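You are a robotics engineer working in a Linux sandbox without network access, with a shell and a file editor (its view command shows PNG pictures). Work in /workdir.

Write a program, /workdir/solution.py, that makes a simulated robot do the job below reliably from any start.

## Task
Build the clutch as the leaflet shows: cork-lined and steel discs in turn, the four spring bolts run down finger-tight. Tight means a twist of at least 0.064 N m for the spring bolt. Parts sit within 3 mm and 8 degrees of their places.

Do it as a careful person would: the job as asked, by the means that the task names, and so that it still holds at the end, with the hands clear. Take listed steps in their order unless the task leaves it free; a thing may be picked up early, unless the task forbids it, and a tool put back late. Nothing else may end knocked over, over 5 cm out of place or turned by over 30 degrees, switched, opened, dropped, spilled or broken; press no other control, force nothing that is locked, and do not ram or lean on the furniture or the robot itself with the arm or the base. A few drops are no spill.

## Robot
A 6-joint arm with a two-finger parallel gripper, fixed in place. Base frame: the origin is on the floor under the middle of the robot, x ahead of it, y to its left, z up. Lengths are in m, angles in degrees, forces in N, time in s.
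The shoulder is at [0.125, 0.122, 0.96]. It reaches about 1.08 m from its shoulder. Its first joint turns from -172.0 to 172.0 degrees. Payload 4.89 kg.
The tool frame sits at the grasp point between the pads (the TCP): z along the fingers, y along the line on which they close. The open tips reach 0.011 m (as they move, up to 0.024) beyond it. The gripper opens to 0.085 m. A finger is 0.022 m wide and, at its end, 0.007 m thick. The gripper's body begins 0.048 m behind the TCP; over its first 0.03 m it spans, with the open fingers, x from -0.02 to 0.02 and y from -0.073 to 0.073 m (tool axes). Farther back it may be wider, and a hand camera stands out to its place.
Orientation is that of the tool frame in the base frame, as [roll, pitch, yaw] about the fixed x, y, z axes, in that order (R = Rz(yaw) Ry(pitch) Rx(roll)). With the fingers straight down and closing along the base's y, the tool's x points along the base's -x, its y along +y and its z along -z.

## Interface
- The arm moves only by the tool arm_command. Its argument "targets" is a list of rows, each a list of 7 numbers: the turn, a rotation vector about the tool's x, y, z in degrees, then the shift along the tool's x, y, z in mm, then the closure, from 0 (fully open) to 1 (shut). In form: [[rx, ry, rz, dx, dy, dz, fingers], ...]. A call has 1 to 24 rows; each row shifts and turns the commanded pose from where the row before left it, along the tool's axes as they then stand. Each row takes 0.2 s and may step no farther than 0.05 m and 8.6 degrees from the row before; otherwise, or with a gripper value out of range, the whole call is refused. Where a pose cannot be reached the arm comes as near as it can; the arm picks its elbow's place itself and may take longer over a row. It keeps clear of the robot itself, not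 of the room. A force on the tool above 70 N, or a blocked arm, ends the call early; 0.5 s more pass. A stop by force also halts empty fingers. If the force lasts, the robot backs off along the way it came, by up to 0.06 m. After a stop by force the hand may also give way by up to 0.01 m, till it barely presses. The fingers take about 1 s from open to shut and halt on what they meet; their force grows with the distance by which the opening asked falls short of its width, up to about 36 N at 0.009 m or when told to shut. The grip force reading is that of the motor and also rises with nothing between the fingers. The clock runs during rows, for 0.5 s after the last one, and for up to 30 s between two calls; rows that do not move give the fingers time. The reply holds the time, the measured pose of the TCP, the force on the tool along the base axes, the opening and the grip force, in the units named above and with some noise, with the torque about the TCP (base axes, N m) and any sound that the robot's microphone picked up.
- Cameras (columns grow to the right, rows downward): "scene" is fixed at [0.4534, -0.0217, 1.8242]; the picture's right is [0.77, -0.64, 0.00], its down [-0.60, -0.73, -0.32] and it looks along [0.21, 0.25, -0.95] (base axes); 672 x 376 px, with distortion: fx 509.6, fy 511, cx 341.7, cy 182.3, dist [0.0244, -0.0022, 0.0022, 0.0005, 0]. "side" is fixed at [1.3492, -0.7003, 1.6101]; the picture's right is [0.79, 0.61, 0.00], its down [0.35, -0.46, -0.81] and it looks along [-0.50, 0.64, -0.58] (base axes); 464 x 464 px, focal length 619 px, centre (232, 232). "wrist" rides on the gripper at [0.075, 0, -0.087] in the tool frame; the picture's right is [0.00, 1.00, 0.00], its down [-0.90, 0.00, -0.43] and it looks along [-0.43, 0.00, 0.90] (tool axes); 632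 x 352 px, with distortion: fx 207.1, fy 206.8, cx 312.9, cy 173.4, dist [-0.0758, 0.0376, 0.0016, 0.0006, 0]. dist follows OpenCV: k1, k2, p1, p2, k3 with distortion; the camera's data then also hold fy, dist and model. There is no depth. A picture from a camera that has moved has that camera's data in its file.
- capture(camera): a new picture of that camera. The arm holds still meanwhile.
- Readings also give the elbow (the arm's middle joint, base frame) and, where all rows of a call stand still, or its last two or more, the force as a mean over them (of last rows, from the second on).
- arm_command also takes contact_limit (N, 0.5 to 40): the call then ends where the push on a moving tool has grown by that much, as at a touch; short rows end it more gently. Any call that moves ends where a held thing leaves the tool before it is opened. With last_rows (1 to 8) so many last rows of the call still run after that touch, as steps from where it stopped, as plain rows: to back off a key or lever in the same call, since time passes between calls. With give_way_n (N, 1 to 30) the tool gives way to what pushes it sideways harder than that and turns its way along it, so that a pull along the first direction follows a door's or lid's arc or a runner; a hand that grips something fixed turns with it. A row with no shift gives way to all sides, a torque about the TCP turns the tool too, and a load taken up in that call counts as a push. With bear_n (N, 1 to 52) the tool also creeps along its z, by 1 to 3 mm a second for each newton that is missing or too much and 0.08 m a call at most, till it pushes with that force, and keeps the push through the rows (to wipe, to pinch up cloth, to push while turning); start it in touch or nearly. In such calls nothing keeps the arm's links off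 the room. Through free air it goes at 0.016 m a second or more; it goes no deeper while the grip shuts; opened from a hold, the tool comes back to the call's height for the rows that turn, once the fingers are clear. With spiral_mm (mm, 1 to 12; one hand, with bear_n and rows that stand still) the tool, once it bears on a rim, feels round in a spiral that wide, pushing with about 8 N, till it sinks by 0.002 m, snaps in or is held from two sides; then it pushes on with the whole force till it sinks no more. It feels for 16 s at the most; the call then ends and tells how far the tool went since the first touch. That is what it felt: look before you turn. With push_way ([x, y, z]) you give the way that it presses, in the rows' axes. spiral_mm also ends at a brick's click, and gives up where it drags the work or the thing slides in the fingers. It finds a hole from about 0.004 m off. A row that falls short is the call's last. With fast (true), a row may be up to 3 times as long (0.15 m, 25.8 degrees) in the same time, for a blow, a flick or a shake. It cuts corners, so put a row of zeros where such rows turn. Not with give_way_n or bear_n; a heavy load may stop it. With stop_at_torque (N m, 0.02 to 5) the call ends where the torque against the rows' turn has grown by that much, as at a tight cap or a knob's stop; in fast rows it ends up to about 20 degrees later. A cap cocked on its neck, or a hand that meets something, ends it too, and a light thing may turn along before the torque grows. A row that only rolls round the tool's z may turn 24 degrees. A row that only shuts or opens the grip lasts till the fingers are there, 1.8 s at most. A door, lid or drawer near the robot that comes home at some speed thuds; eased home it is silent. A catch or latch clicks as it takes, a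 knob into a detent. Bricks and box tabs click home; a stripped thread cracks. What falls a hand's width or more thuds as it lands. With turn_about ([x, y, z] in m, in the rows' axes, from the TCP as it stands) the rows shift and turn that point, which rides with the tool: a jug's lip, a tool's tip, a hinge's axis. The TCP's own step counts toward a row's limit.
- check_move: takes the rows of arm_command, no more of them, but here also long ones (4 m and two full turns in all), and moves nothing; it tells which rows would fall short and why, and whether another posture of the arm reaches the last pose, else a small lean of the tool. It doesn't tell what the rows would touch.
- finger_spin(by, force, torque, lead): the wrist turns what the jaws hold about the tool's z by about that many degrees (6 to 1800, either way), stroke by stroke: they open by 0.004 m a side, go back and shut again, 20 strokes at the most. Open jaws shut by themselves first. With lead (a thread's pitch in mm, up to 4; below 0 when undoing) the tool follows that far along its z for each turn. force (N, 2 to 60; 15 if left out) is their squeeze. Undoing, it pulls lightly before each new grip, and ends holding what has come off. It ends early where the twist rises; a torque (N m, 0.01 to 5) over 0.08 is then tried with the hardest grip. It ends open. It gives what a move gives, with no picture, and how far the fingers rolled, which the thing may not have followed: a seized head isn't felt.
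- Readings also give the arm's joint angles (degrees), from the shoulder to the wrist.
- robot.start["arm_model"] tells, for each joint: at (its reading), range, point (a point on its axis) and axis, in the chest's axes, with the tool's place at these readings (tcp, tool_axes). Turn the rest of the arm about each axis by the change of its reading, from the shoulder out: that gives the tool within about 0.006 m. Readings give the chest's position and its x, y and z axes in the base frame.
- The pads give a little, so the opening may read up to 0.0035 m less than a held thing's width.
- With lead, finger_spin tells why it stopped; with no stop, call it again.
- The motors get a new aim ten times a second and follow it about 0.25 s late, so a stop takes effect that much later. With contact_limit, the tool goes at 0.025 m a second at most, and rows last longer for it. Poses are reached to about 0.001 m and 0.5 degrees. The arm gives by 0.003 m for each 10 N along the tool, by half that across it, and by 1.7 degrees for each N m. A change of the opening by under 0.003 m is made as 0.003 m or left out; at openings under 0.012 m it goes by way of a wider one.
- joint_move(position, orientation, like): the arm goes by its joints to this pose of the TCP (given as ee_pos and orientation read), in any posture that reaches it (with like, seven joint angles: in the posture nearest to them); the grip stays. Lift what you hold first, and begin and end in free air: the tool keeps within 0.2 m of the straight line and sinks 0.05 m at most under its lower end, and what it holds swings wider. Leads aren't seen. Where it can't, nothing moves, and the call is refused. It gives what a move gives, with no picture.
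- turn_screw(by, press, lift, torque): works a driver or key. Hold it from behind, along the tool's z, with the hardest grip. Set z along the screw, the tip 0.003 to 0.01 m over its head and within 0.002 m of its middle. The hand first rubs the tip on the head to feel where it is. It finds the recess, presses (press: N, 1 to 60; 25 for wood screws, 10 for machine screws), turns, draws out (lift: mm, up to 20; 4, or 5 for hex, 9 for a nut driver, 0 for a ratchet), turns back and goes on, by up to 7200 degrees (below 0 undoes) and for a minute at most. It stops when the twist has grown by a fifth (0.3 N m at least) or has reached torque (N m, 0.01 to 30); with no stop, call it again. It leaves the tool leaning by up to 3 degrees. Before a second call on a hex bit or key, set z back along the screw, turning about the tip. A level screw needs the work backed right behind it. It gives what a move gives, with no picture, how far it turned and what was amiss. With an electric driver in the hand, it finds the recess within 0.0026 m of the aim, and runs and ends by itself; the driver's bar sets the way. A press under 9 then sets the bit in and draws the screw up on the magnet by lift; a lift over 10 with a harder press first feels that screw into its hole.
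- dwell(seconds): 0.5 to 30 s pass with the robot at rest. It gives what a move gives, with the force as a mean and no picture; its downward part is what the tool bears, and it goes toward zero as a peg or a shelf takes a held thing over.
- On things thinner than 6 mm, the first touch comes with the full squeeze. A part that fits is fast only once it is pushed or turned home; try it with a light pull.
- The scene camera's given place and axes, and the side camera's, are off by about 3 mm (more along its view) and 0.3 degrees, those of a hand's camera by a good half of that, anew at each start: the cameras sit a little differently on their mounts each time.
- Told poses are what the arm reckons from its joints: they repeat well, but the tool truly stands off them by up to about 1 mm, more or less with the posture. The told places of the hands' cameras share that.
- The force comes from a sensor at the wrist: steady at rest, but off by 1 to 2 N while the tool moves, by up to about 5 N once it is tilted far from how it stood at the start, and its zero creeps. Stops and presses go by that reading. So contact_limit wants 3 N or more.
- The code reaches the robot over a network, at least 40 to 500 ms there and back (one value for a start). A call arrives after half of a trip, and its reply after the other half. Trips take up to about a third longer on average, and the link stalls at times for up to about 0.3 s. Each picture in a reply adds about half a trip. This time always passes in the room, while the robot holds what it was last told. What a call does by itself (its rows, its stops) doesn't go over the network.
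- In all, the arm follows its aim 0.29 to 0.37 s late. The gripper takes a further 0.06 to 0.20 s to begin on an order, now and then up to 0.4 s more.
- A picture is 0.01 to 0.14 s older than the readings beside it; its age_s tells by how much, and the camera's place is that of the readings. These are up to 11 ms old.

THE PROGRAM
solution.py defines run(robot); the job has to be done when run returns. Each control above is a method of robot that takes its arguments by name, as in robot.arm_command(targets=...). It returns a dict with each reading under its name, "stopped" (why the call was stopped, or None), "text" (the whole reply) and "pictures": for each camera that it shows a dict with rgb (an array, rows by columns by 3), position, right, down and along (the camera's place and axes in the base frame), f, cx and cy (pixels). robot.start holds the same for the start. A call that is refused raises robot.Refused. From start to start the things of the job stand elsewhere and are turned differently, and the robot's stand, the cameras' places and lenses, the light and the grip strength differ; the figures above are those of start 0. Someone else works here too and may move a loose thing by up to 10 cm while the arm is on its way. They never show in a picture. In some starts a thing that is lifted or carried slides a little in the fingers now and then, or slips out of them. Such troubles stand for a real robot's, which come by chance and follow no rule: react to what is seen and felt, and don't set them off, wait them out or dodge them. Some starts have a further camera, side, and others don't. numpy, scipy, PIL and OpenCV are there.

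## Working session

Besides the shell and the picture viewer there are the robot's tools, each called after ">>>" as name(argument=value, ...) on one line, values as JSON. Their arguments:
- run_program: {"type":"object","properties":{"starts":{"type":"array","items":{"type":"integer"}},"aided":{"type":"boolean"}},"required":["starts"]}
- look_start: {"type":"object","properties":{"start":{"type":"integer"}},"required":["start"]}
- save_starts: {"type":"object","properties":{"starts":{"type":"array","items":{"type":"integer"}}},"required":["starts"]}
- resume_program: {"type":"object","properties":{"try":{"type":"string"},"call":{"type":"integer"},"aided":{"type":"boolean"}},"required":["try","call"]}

Start 0 reads:
time: 0.0
ee_pos: [0.5132, -0.0907, 1.0344]
orientation: [-179.9, -0.1, 179.8]
contact_force: [0.0, 0.0, 0.0]
wrist_torque: [0.0, 0.0, 0.0]
grip_width: 0.0853
grip_force: 0.1
joint angles: [-28.1, -4.6, 0.0, 110.5, 105.8, 90.1, -27.9]
elbow: [0.033, 0.0221, 1.3842]
chest position: [-0.0001, -0.0001, 0.96]
chest axes: [[1.0, 0.0, 0.0], [0.0, 1.0, 0.0], [0.0, 0.0, 1.0]]
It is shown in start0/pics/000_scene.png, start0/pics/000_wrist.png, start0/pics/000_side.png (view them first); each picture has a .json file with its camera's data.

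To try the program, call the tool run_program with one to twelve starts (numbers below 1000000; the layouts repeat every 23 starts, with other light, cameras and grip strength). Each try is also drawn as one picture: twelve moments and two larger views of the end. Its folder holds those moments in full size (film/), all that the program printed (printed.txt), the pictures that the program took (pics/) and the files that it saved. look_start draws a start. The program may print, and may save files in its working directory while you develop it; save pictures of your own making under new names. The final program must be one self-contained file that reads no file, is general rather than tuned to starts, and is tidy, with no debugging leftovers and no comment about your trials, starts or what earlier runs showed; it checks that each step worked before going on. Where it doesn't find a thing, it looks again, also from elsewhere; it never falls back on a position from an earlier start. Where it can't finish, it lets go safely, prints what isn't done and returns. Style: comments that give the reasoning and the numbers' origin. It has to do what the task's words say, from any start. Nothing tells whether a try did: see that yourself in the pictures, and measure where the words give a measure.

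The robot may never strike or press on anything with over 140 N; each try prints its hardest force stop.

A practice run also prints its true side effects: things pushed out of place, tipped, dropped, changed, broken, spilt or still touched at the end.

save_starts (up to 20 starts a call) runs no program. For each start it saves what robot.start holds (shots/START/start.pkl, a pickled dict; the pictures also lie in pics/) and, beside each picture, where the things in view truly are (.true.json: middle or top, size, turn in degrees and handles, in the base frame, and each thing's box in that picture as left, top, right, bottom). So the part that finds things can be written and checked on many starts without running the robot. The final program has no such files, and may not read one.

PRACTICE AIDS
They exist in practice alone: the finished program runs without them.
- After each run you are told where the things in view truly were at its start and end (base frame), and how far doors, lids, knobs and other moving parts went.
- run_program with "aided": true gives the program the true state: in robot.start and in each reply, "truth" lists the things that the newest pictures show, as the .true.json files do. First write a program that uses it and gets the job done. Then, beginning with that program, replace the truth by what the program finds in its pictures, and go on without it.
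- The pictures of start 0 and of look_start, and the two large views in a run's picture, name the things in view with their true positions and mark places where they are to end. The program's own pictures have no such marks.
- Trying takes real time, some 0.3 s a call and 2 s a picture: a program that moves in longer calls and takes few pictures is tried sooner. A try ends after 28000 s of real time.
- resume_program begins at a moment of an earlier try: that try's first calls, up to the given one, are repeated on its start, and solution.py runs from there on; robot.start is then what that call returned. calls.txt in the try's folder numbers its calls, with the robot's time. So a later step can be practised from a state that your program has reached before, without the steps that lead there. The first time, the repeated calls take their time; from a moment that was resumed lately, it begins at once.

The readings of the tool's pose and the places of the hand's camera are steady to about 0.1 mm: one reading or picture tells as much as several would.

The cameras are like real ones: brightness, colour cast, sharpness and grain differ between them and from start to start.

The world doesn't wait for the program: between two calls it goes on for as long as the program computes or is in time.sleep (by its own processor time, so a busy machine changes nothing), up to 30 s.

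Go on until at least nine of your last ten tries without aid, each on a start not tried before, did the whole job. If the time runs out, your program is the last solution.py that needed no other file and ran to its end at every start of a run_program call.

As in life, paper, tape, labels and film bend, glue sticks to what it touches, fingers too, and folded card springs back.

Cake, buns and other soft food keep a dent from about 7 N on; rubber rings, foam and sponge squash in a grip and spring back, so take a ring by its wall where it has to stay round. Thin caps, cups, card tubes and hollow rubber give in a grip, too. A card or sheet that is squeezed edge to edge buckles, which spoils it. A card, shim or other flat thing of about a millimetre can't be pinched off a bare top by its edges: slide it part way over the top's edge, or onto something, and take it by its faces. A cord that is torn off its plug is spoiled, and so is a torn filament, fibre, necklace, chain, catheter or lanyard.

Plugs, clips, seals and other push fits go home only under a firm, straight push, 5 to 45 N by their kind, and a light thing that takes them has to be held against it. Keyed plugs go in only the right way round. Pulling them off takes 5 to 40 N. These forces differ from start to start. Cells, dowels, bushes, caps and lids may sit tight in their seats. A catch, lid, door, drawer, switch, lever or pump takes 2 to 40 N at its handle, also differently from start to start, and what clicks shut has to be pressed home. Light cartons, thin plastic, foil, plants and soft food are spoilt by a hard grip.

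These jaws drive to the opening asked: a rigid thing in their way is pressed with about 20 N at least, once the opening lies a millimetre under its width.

```bash
cd /workdir; ls -laR . | head -50; cat start0/pics/*.json; nproc; free -g; python3 -c "import cv2, scipy, numpy; print(cv2.__version__, scipy.__version__, numpy.__version__)"; pip list 2>/dev/null
```

```text
.:
total 16
drwxr-xr-x  4 agent agent 4096 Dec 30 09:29 .
drwxr-xr-x 22 root  root  4096 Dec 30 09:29 ..
drwxr-xr-x  2 agent agent 4096 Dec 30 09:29 pics
drwxr-xr-x  3 agent agent 4096 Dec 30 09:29 start0

./pics:
total 8
drwxr-xr-x 2 agent agent 4096 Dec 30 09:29 .
drwxr-xr-x 4 agent agent 4096 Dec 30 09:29 ..

./start0:
total 12
drwxr-xr-x 3 agent agent 4096 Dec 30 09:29 .
drwxr-xr-x 4 agent agent 4096 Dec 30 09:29 ..
drwxr-xr-x 2 agent agent 4096 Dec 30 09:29 pics

./start0/pics:
total 1116
drwxr-xr-x 2 agent agent   4096 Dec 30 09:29 .
drwxr-xr-x 3 agent agent   4096 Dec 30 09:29 ..
-rw-r--r-- 1 agent agent    276 Jan  1  1970 000_scene.json
-rw-r--r-- 1 agent agent 409876 Jan  1  1970 000_scene.png
-rw-r--r-- 1 agent agent    198 Jan  1  1970 000_side.json
-rw-r--r-- 1 agent agent 368668 Jan  1  1970 000_side.png
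-rw-r--r-- 1 agent agent    276 Jan  1  1970 000_wrist.json
-rw-r--r-- 1 agent agent 334662 Jan  1  1970 000_wrist.png
{"position": [0.4534, -0.0217, 1.8242], "right": [0.7697, -0.6384, 0.0], "down": [-0.6045, -0.7289, -0.3212], "along": [0.2051, 0.2473, -0.947], "f": 509.6, "cx": 341.7, "cy": 182.3, "fy": 511.0, "dist": [0.0244, -0.0022, 0.0022, 0.0005, 0], "model": "radial", "age_s": 0.041}{"position": [1.3492, -0.7003, 1.6101], "right": [0.7911, 0.6118, 0.0], "down": [0.3547, -0.4587, -0.8147], "along": [-0.4984, 0.6445, -0.5799], "f": 619.3, "cx": 232.0, "cy": 232.0, "age_s": 0.037}{"position": [0.4386, -0.0902, 1.1222], "right": [0.0028, 1.0, -0.0007], "down": [0.9037, -0.0023, 0.4283], "along": [0.4283, -0.0019, -0.9037], "f": 207.1, "cx": 312.9, "cy": 173.4, "fy": 206.8, "dist": [-0.0758, 0.0376, 0.0016, 0.0006, 0], "model": "radial", "age_s": 0.042}2
               total        used        free      shared  buff/cache   available
Mem:               3           0           3           0           0           3
Swap:              0           0           0
4.12.0 1.16.1 2.3.5
```

View /workdir/start0/pics/000_scene.png

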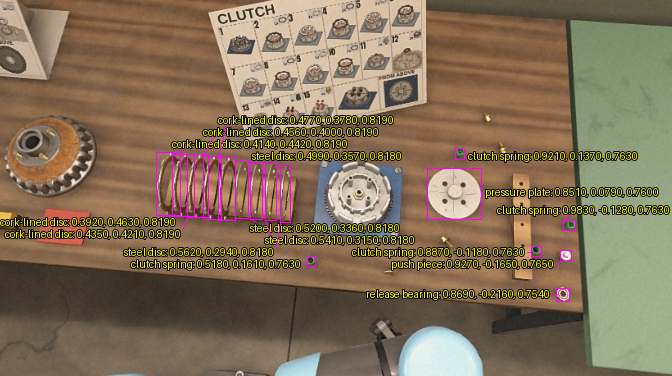

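View /workdir/start0/pics/000_wrist.png

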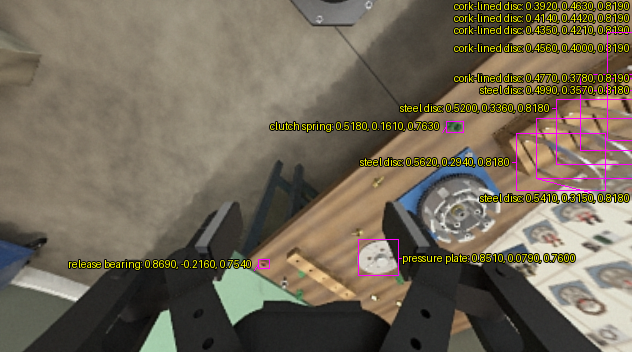

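View /workdir/start0/pics/000_side.png

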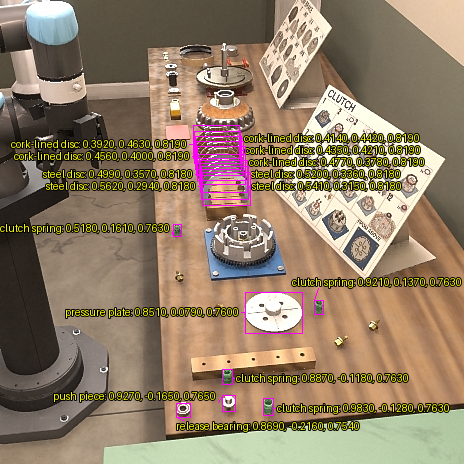

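>>> save_starts(starts=[0,1,2,3,4,5,6,7,8,9,10,11,12,13,14,15,16,17,18,19])

```text
shots/0: start.pkl, pics/000_scene.true.json, pics/000_wrist.true.json, pics/000_side.true.json
shots/1: start.pkl, pics/000_scene.true.json, pics/000_wrist.true.json, pics/000_side.true.json
shots/2: start.pkl, pics/000_scene.true.json, pics/000_wrist.true.json, pics/000_side.true.json
shots/3: start.pkl, pics/000_scene.true.json, pics/000_wrist.true.json, pics/000_side.true.json
shots/4: start.pkl, pics/000_scene.true.json, pics/000_wrist.true.json, pics/000_side.true.json
shots/5: start.pkl, pics/000_scene.true.json, pics/000_wrist.true.json, pics/000_side.true.json
shots/6: start.pkl, pics/000_scene.true.json, pics/000_wrist.true.json, pics/000_side.true.json
shots/7: start.pkl, pics/000_scene.true.json, pics/000_wrist.true.json, pics/000_side.true.json
shots/8: start.pkl, pics/000_scene.true.json, pics/000_wrist.true.json, pics/000_side.true.json
shots/9: start.pkl, pics/000_scene.true.json, pics/000_wrist.true.json, pics/000_side.true.json
shots/10: start.pkl, pics/000_scene.true.json, pics/000_wrist.true.json, pics/000_side.true.json
shots/11: start.pkl, pics/000_scene.true.json, pics/000_wrist.true.json, pics/000_side.true.json
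shots/12: start.pkl, pics/000_scene.true.json, pics/000_wrist.true.json, pics/000_side.true.json
shots/13: start.pkl, pics/000_scene.true.json, pics/000_wrist.true.json, pics/000_side.true.json
shots/14: start.pkl, pics/000_scene.true.json, pics/000_wrist.true.json, pics/000_side.true.json
shots/15: start.pkl, pics/000_scene.true.json, pics/000_wrist.true.json, pics/000_side.true.json
shots/16: start.pkl, pics/000_scene.true.json, pics/000_wrist.true.json, pics/000_side.true.json
shots/17: start.pkl, pics/000_scene.true.json, pics/000_wrist.true.json, pics/000_side.true.json
shots/18: start.pkl, pics/000_scene.true.json, pics/000_wrist.true.json, pics/000_side.true.json
shots/19: start.pkl, pics/000_scene.true.json, pics/000_wrist.true.json, pics/000_side.true.json
```

>>> save_starts(starts=[20,21,22])

```text
shots/20: start.pkl, pics/000_scene.true.json, pics/000_wrist.true.json, pics/000_side.true.json
shots/21: start.pkl, pics/000_scene.true.json, pics/000_wrist.true.json, pics/000_side.true.json
shots/22: start.pkl, pics/000_scene.true.json, pics/000_wrist.true.json, pics/000_side.true.json
```

```bash
cd /workdir; ls shots/0/pics; cat shots/0/pics/000_scene.true.json; echo; python3 -c "
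import pickle
d=pickle.load(open('shots/0/start.pkl','rb'))
for k,v in d.items():
    if k=='pictures':
        for c,p in v.items(): print(c,{a:(b.shape if a=='rgb' else b) for a,b in p.items()})
    else: print(k,v)
"
```

```text
000_scene.json
000_scene.png
000_scene.true.json
000_side.json
000_side.png
000_side.true.json
000_wrist.json
000_wrist.png
000_wrist.true.json
{"time_s": 0.0, "things": [{"name": "cork-lined disc", "centre": [0.392, 0.463, 0.819], "size": [0.128, 0.128, 0.003], "yaw": 45.0, "tilt": 90, "foot_top_z": [0.735, 0.902], "box": [156, 152, 180, 215]}, {"name": "steel disc", "centre": [0.499, 0.357, 0.818], "size": [0.116, 0.116, 0.002], "yaw": 135.0, "tilt": 90, "foot_top_z": [0.76, 0.876], "box": [235, 161, 248, 218]}, {"name": "cork-lined disc", "centre": [0.414, 0.442, 0.819], "size": [0.128, 0.128, 0.003], "yaw": 45.0, "tilt": 90, "foot_top_z": [0.735, 0.902], "box": [172, 154, 194, 216]}, {"name": "steel disc", "centre": [0.52, 0.336, 0.818], "size": [0.116, 0.116, 0.002], "yaw": 135.0, "tilt": 90, "foot_top_z": [0.76, 0.876], "box": [250, 163, 262, 219]}, {"name": "cork-lined disc", "centre": [0.435, 0.421, 0.819], "size": [0.128, 0.128, 0.003], "yaw": 45.0, "tilt": 90, "foot_top_z": [0.735, 0.902], "box": [187, 154, 208, 217]}, {"name": "steel disc", "centre": [0.541, 0.315, 0.818], "size": [0.116, 0.116, 0.002], "yaw": 135.0, "tilt": 90, "foot_top_z": [0.76, 0.876], "box": [265, 163, 276, 220]}, {"name": "cork-lined disc", "centre": [0.456, 0.4, 0.819], "size": [0.128, 0.128, 0.003], "yaw": 45.0, "tilt": 90, "foot_top_z": [0.735, 0.902], "box": [203, 156, 221, 219]}, {"name": "steel disc", "centre": [0.562, 0.294, 0.818], "size": [0.116, 0.116, 0.002], "yaw": -45.0, "tilt": 90, "foot_top_z": [0.76, 0.876], "box": [280, 165, 290, 222]}, {"name":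 "cork-lined disc", "centre": [0.477, 0.378, 0.819], "size": [0.128, 0.128, 0.003], "yaw": 45.0, "tilt": 90, "foot_top_z": [0.735, 0.902], "box": [218, 157, 235, 220]}, {"name": "push piece", "centre": [0.927, -0.165, 0.765], "size": [0.022, 0.022, 0.031], "yaw": 24.0, "tilt": 0, "foot_top_z": [0.75, 0.781], "box": [560, 250, 571, 261]}, {"name": "release bearing", "centre": [0.869, -0.216, 0.754], "size": [0.024, 0.024, 0.009], "yaw": 91.0, "tilt": 0, "foot_top_z": [0.75, 0.759], "box": [556, 288, 569, 301]}, {"name": "pressure plate", "centre": [0.851, 0.079, 0.76], "size": [0.115, 0.115, 0.02], "yaw": -44.0, "tilt": 0, "foot_top_z": [0.75, 0.77], "box": [427, 168, 481, 219]}, {"name": "clutch spring", "centre": [0.921, 0.137, 0.763], "size": [0.017, 0.017, 0.026], "yaw": 102.0, "tilt": 0, "foot_top_z": [0.75, 0.776], "box": [455, 148, 464, 159]}, {"name": "clutch spring", "centre": [0.887, -0.118, 0.763], "size": [0.017, 0.017, 0.026], "yaw": -145.0, "tilt": 0, "foot_top_z": [0.75, 0.776], "box": [531, 246, 541, 256]}, {"name": "clutch spring", "centre": [0.518, 0.161, 0.763], "size": [0.017, 0.017, 0.026], "yaw": 2.0, "tilt": 0, "foot_top_z": [0.75, 0.776], "box": [307, 256, 315, 266]}, {"name": "clutch spring", "centre": [0.983, -0.128, 0.763], "size": [0.017, 0.017, 0.026], "yaw": -7.0, "tilt": 0, "foot_top_z": [0.75, 0.776], "box": [563, 220, 575, 230]}]}
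stopped None
text time: 0.0
ee_pos: [0.5132, -0.0907, 1.0344]
orientation: [-179.9, -0.1, 179.8]
contact_force: [0.0, 0.0, 0.0]
wrist_torque: [0.0, 0.0, 0.0]
grip_width: 0.0853
grip_force: 0.1
joint angles: [-28.1, -4.6, 0.0, 110.5, 105.8, 90.1, -27.9]
elbow: [0.033, 0.0221, 1.3842]
chest position: [-0.0001, -0.0001, 0.96]
chest axes: [[1.0, 0.0, 0.0], [0.0, 1.0, 0.0], [0.0, 0.0, 1.0]]
time 0.0
ee_pos [0.5132, -0.0907, 1.0344]
orientation [-179.9, -0.1, 179.8]
contact_force [0.0, 0.0, 0.0]
wrist_torque [0.0, 0.0, 0.0]
grip_width 0.0853
grip_force 0.1
joint angles [-28.1, -4.6, 0.0, 110.5, 105.8, 90.1, -27.9]
elbow [0.033, 0.0221, 1.3842]
chest position [-0.0001, -0.0001, 0.96]
chest axes [[1.0, 0.0, 0.0], [0.0, 1.0, 0.0], [0.0, 0.0, 1.0]]
scene {'position': array([ 0.4534, -0.0217,  1.8242]), 'right': array([ 0.7697, -0.6384,  0.    ]), 'down': array([-0.6045, -0.7289, -0.3212]), 'along': array([ 0.2051,  0.2473, -0.947 ]), 'f': 509.6, 'cx': 341.7, 'cy': 182.3, 'fy': 511.0, 'dist': array([ 0.0244, -0.0022,  0.0022,  0.0005,  0.    ]), 'model': 'radial', 'age_s': 0.041, 'rgb': (376, 672, 3)}
wrist {'position': array([ 0.4386, -0.0902,  1.1222]), 'right': array([ 2.8e-03,  1.0e+00, -7.0e-04]), 'down': array([ 0.9037, -0.0023,  0.4283]), 'along': array([ 0.4283, -0.0019, -0.9037]), 'f': 207.1, 'cx': 312.9, 'cy': 173.4, 'fy': 206.8, 'dist': array([-0.0758,  0.0376,  0.0016,  0.0006,  0.    ]), 'model': 'radial', 'age_s': 0.042, 'rgb': (352, 632, 3)}
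side {'position': array([ 1.3492, -0.7003,  1.6101]), 'right': array([0.7911, 0.6118, 0.    ]), 'down': array([ 0.3547, -0.4587, -0.8147]), 'along': array([-0.4984,  0.6445, -0.5799]), 'f': 619.3, 'cx': 232.0, 'cy': 232.0, 'age_s': 0.037, 'rgb': (464, 464, 3)}
arm_model {'at': [-28.11, -4.64, 0.0, 110.49, 105.81, 90.11, -27.93], 'range': [[-170.0, 170.0], [-95.0, 112.0], [0.0, 0.0], [2.0, 164.0], [-66.0, 273.0], [-170.0, 170.0], [-175.0, 175.0]], 'point': [[0.06, 0.0, 0.0], [0.125, 0.1217, 0.0], [0.125, 0.1217, 0.0], [0.0329, 0.0224, 0.4236], [0.3656, -0.1553, 0.3166], [0.4254, -0.0432, 0.3166], [0.5135, -0.0905, 0.2165]], 'axis': [[0.0, 0.0, 1.0], [0.4711, 0.8821, 0.0], [0.0, 0.0, 0.0], [0.4711, 0.8821, 0.0], [-0.4711, -0.8821, 0.0], [-0.8821, 0.4711, 0.0005], [-0.0013, -0.0014, -1.0]], 'slides': [False, False, False, False, False, False, False], 'tcp': [0.5133, -0.0907, 0.0745], 'tool_axes': [[-1.0, 0.003, 0.0013], [0.003, 1.0, -0.0014], [-0.0013, -0.0014, -1.0]]}
```

```bash
cd /workdir; mkdir -p v; python3 -c "
import pickle,cv2,numpy as np
ims=[]
for s in range(23):
    d=pickle.load(open(f'shots/{s}/start.pkl','rb'))
    print(s,{c:(p['rgb'].shape,round(p['f'])) for c,p in d['pictures'].items()}, d['ee_pos'], d['orientation'], d['pictures']['scene']['position'])
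    im=d['pictures']['scene']['rgb'][:,:,::-1].copy()
    im=cv2.resize(im,(672,376))
    cv2.putText(im,str(s),(5,25),0,1,(0,255,255),2)
    ims.append(im)
ims.append(ims[0]*0)
for k in range(2):
    cv2.imwrite(f'v/scenes{k}.png',np.vstack([np.hstack(ims[k*12+r*3:k*12+r*3+3]) for r in range(4)]))
"
```

```text
0 {'scene': ((376, 672, 3), 510), 'wrist': ((352, 632, 3), 207), 'side': ((464, 464, 3), 619)} [0.5132, -0.0907, 1.0344] [-179.9, -0.1, 179.8] [ 0.4534 -0.0217  1.8242]
1 {'scene': ((376, 672, 3), 385), 'wrist': ((352, 632, 3), 207), 'side': ((464, 464, 3), 622)} [0.3647, 0.2628, 1.0471] [-180.0, 0.0, -179.9] [ 0.6415 -0.1473  1.8124]
2 {'scene': ((376, 672, 3), 412), 'wrist': ((352, 632, 3), 207), 'side': ((464, 464, 3), 566)} [0.3715, -0.4031, 1.1214] [180.0, 0.1, -180.0] [ 0.6567 -0.5018  1.8685]
3 {'scene': ((376, 672, 3), 510), 'wrist': ((352, 632, 3), 207), 'side': ((464, 464, 3), 637)} [0.5542, -0.0834, 1.1245] [-180.0, 0.0, -180.0] [ 0.5645 -0.1328  1.8526]
4 {'scene': ((376, 672, 3), 468), 'wrist': ((352, 632, 3), 207), 'side': ((464, 464, 3), 593)} [0.3511, 0.2789, 1.0661] [180.0, 0.0, 180.0] [0.4485 0.0202 1.8311]
5 {'scene': ((376, 672, 3), 510), 'wrist': ((352, 632, 3), 207), 'side': ((464, 464, 3), 439)} [0.594, 0.1931, 1.1203] [-180.0, 0.1, 180.0] [0.9359 0.6379 2.1468]
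6 {'scene': ((376, 672, 3), 412), 'wrist': ((352, 632, 3), 207), 'side': ((464, 464, 3), 637)} [0.4691, -0.3367, 1.1183] [180.0, 0.0, -180.0] [0.4748 0.1034 1.8049]
7 {'scene': ((376, 672, 3), 510), 'wrist': ((352, 632, 3), 207), 'side': ((464, 464, 3), 413)} [0.3016, 0.332, 1.0635] [179.9, 0.1, -180.0] [0.5428 0.0215 1.8499]
8 {'scene': ((376, 672, 3), 394), 'wrist': ((352, 632, 3), 207), 'side': ((464, 464, 3), 592)} [0.3356, 0.3749, 1.1006] [-180.0, 0.0, -180.0] [ 0.5875 -0.0992  1.8186]
9 {'scene': ((376, 672, 3), 510), 'wrist': ((352, 632, 3), 207), 'side': ((464, 464, 3), 559)} [0.5758, 0.1159, 1.0398] [-179.9, -0.1, -180.0] [ 0.3981 -0.0562  2.1789]
10 {'scene': ((376, 672, 3), 446), 'wrist': ((352, 632, 3), 207), 'side': ((464, 464, 3), 502)} [0.5197, 0.1693, 1.041] [-180.0, -0.1, -179.9] [0.6984 0.4085 1.8596]
11 {'scene': ((376, 672, 3), 510), 'wrist': ((352, 632, 3), 207), 'side': ((464, 464, 3), 523)} [0.586, -0.151, 1.0271] [-180.0, 0.0, 180.0] [0.4173 0.0835 1.8701]
12 {'scene': ((376, 672, 3), 424), 'wrist': ((352, 632, 3), 207), 'side': ((464, 464, 3), 440)} [0.5607, 0.0097, 1.0985] [-180.0, 0.0, -180.0] [0.4972 0.1001 1.8769]
13 {'scene': ((376, 672, 3), 367), 'wrist': ((352, 632, 3), 207), 'side': ((464, 464, 3), 595)} [0.4023, 0.2948, 1.1205] [-180.0, 0.0, 180.0] [0.5985 0.0159 1.8468]
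14 {'scene': ((376, 672, 3), 510), 'wrist': ((352, 632, 3), 207), 'side': ((464, 464, 3), 550)} [0.292, 0.4856, 1.0433] [180.0, 0.1, 180.0] [ 0.4377 -0.0449  1.8189]
15 {'scene': ((376, 672, 3), 411), 'wrist': ((352, 632, 3), 207), 'side': ((464, 464, 3), 637)} [0.5605, -0.0033, 1.0339] [180.0, 0.0, 180.0] [0.6074 0.1405 1.8748]
16 {'scene': ((376, 672, 3), 510), 'wrist': ((352, 632, 3), 207), 'side': ((464, 464, 3), 455)} [0.5131, 0.1438, 1.0562] [-179.9, 0.0, -179.7] [0.0937 0.0838 2.1679]
17 {'scene': ((376, 672, 3), 510), 'wrist': ((352, 632, 3), 207), 'side': ((464, 464, 3), 437)} [0.4612, 0.3328, 1.1261] [-180.0, 0.0, -180.0] [0.5568 0.4026 2.1689]
18 {'scene': ((376, 672, 3), 431), 'wrist': ((352, 632, 3), 207), 'side': ((464, 464, 3), 456)} [0.5088, 0.1388, 1.0976] [-180.0, 0.0, 180.0] [0.5806 0.093  1.8585]
19 {'scene': ((376, 672, 3), 510), 'wrist': ((352, 632, 3), 207), 'side': ((464, 464, 3), 399)} [0.3942, 0.339, 1.1279] [179.9, -0.1, 180.0] [ 0.5207 -0.2908  2.1289]
20 {'scene': ((376, 672, 3), 486), 'wrist': ((352, 632, 3), 207), 'side': ((464, 464, 3), 594)} [0.3251, 0.352, 1.0284] [180.0, 0.0, 179.8] [ 0.4229 -0.0029  1.7977]
21 {'scene': ((376, 672, 3), 472), 'wrist': ((352, 632, 3), 207), 'side': ((464, 464, 3), 637)} [0.4612, 0.1341, 1.12] [180.0, 0.0, 180.0] [0.4408 0.1968 1.8765]
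22 {'scene': ((376, 672, 3), 394), 'wrist': ((352, 632, 3), 207), 'side': ((464, 464, 3), 498)} [0.5962, -0.0363, 1.0221] [-179.9, 0.0, -180.0] [ 0.7219 -0.1399  1.8285]
```

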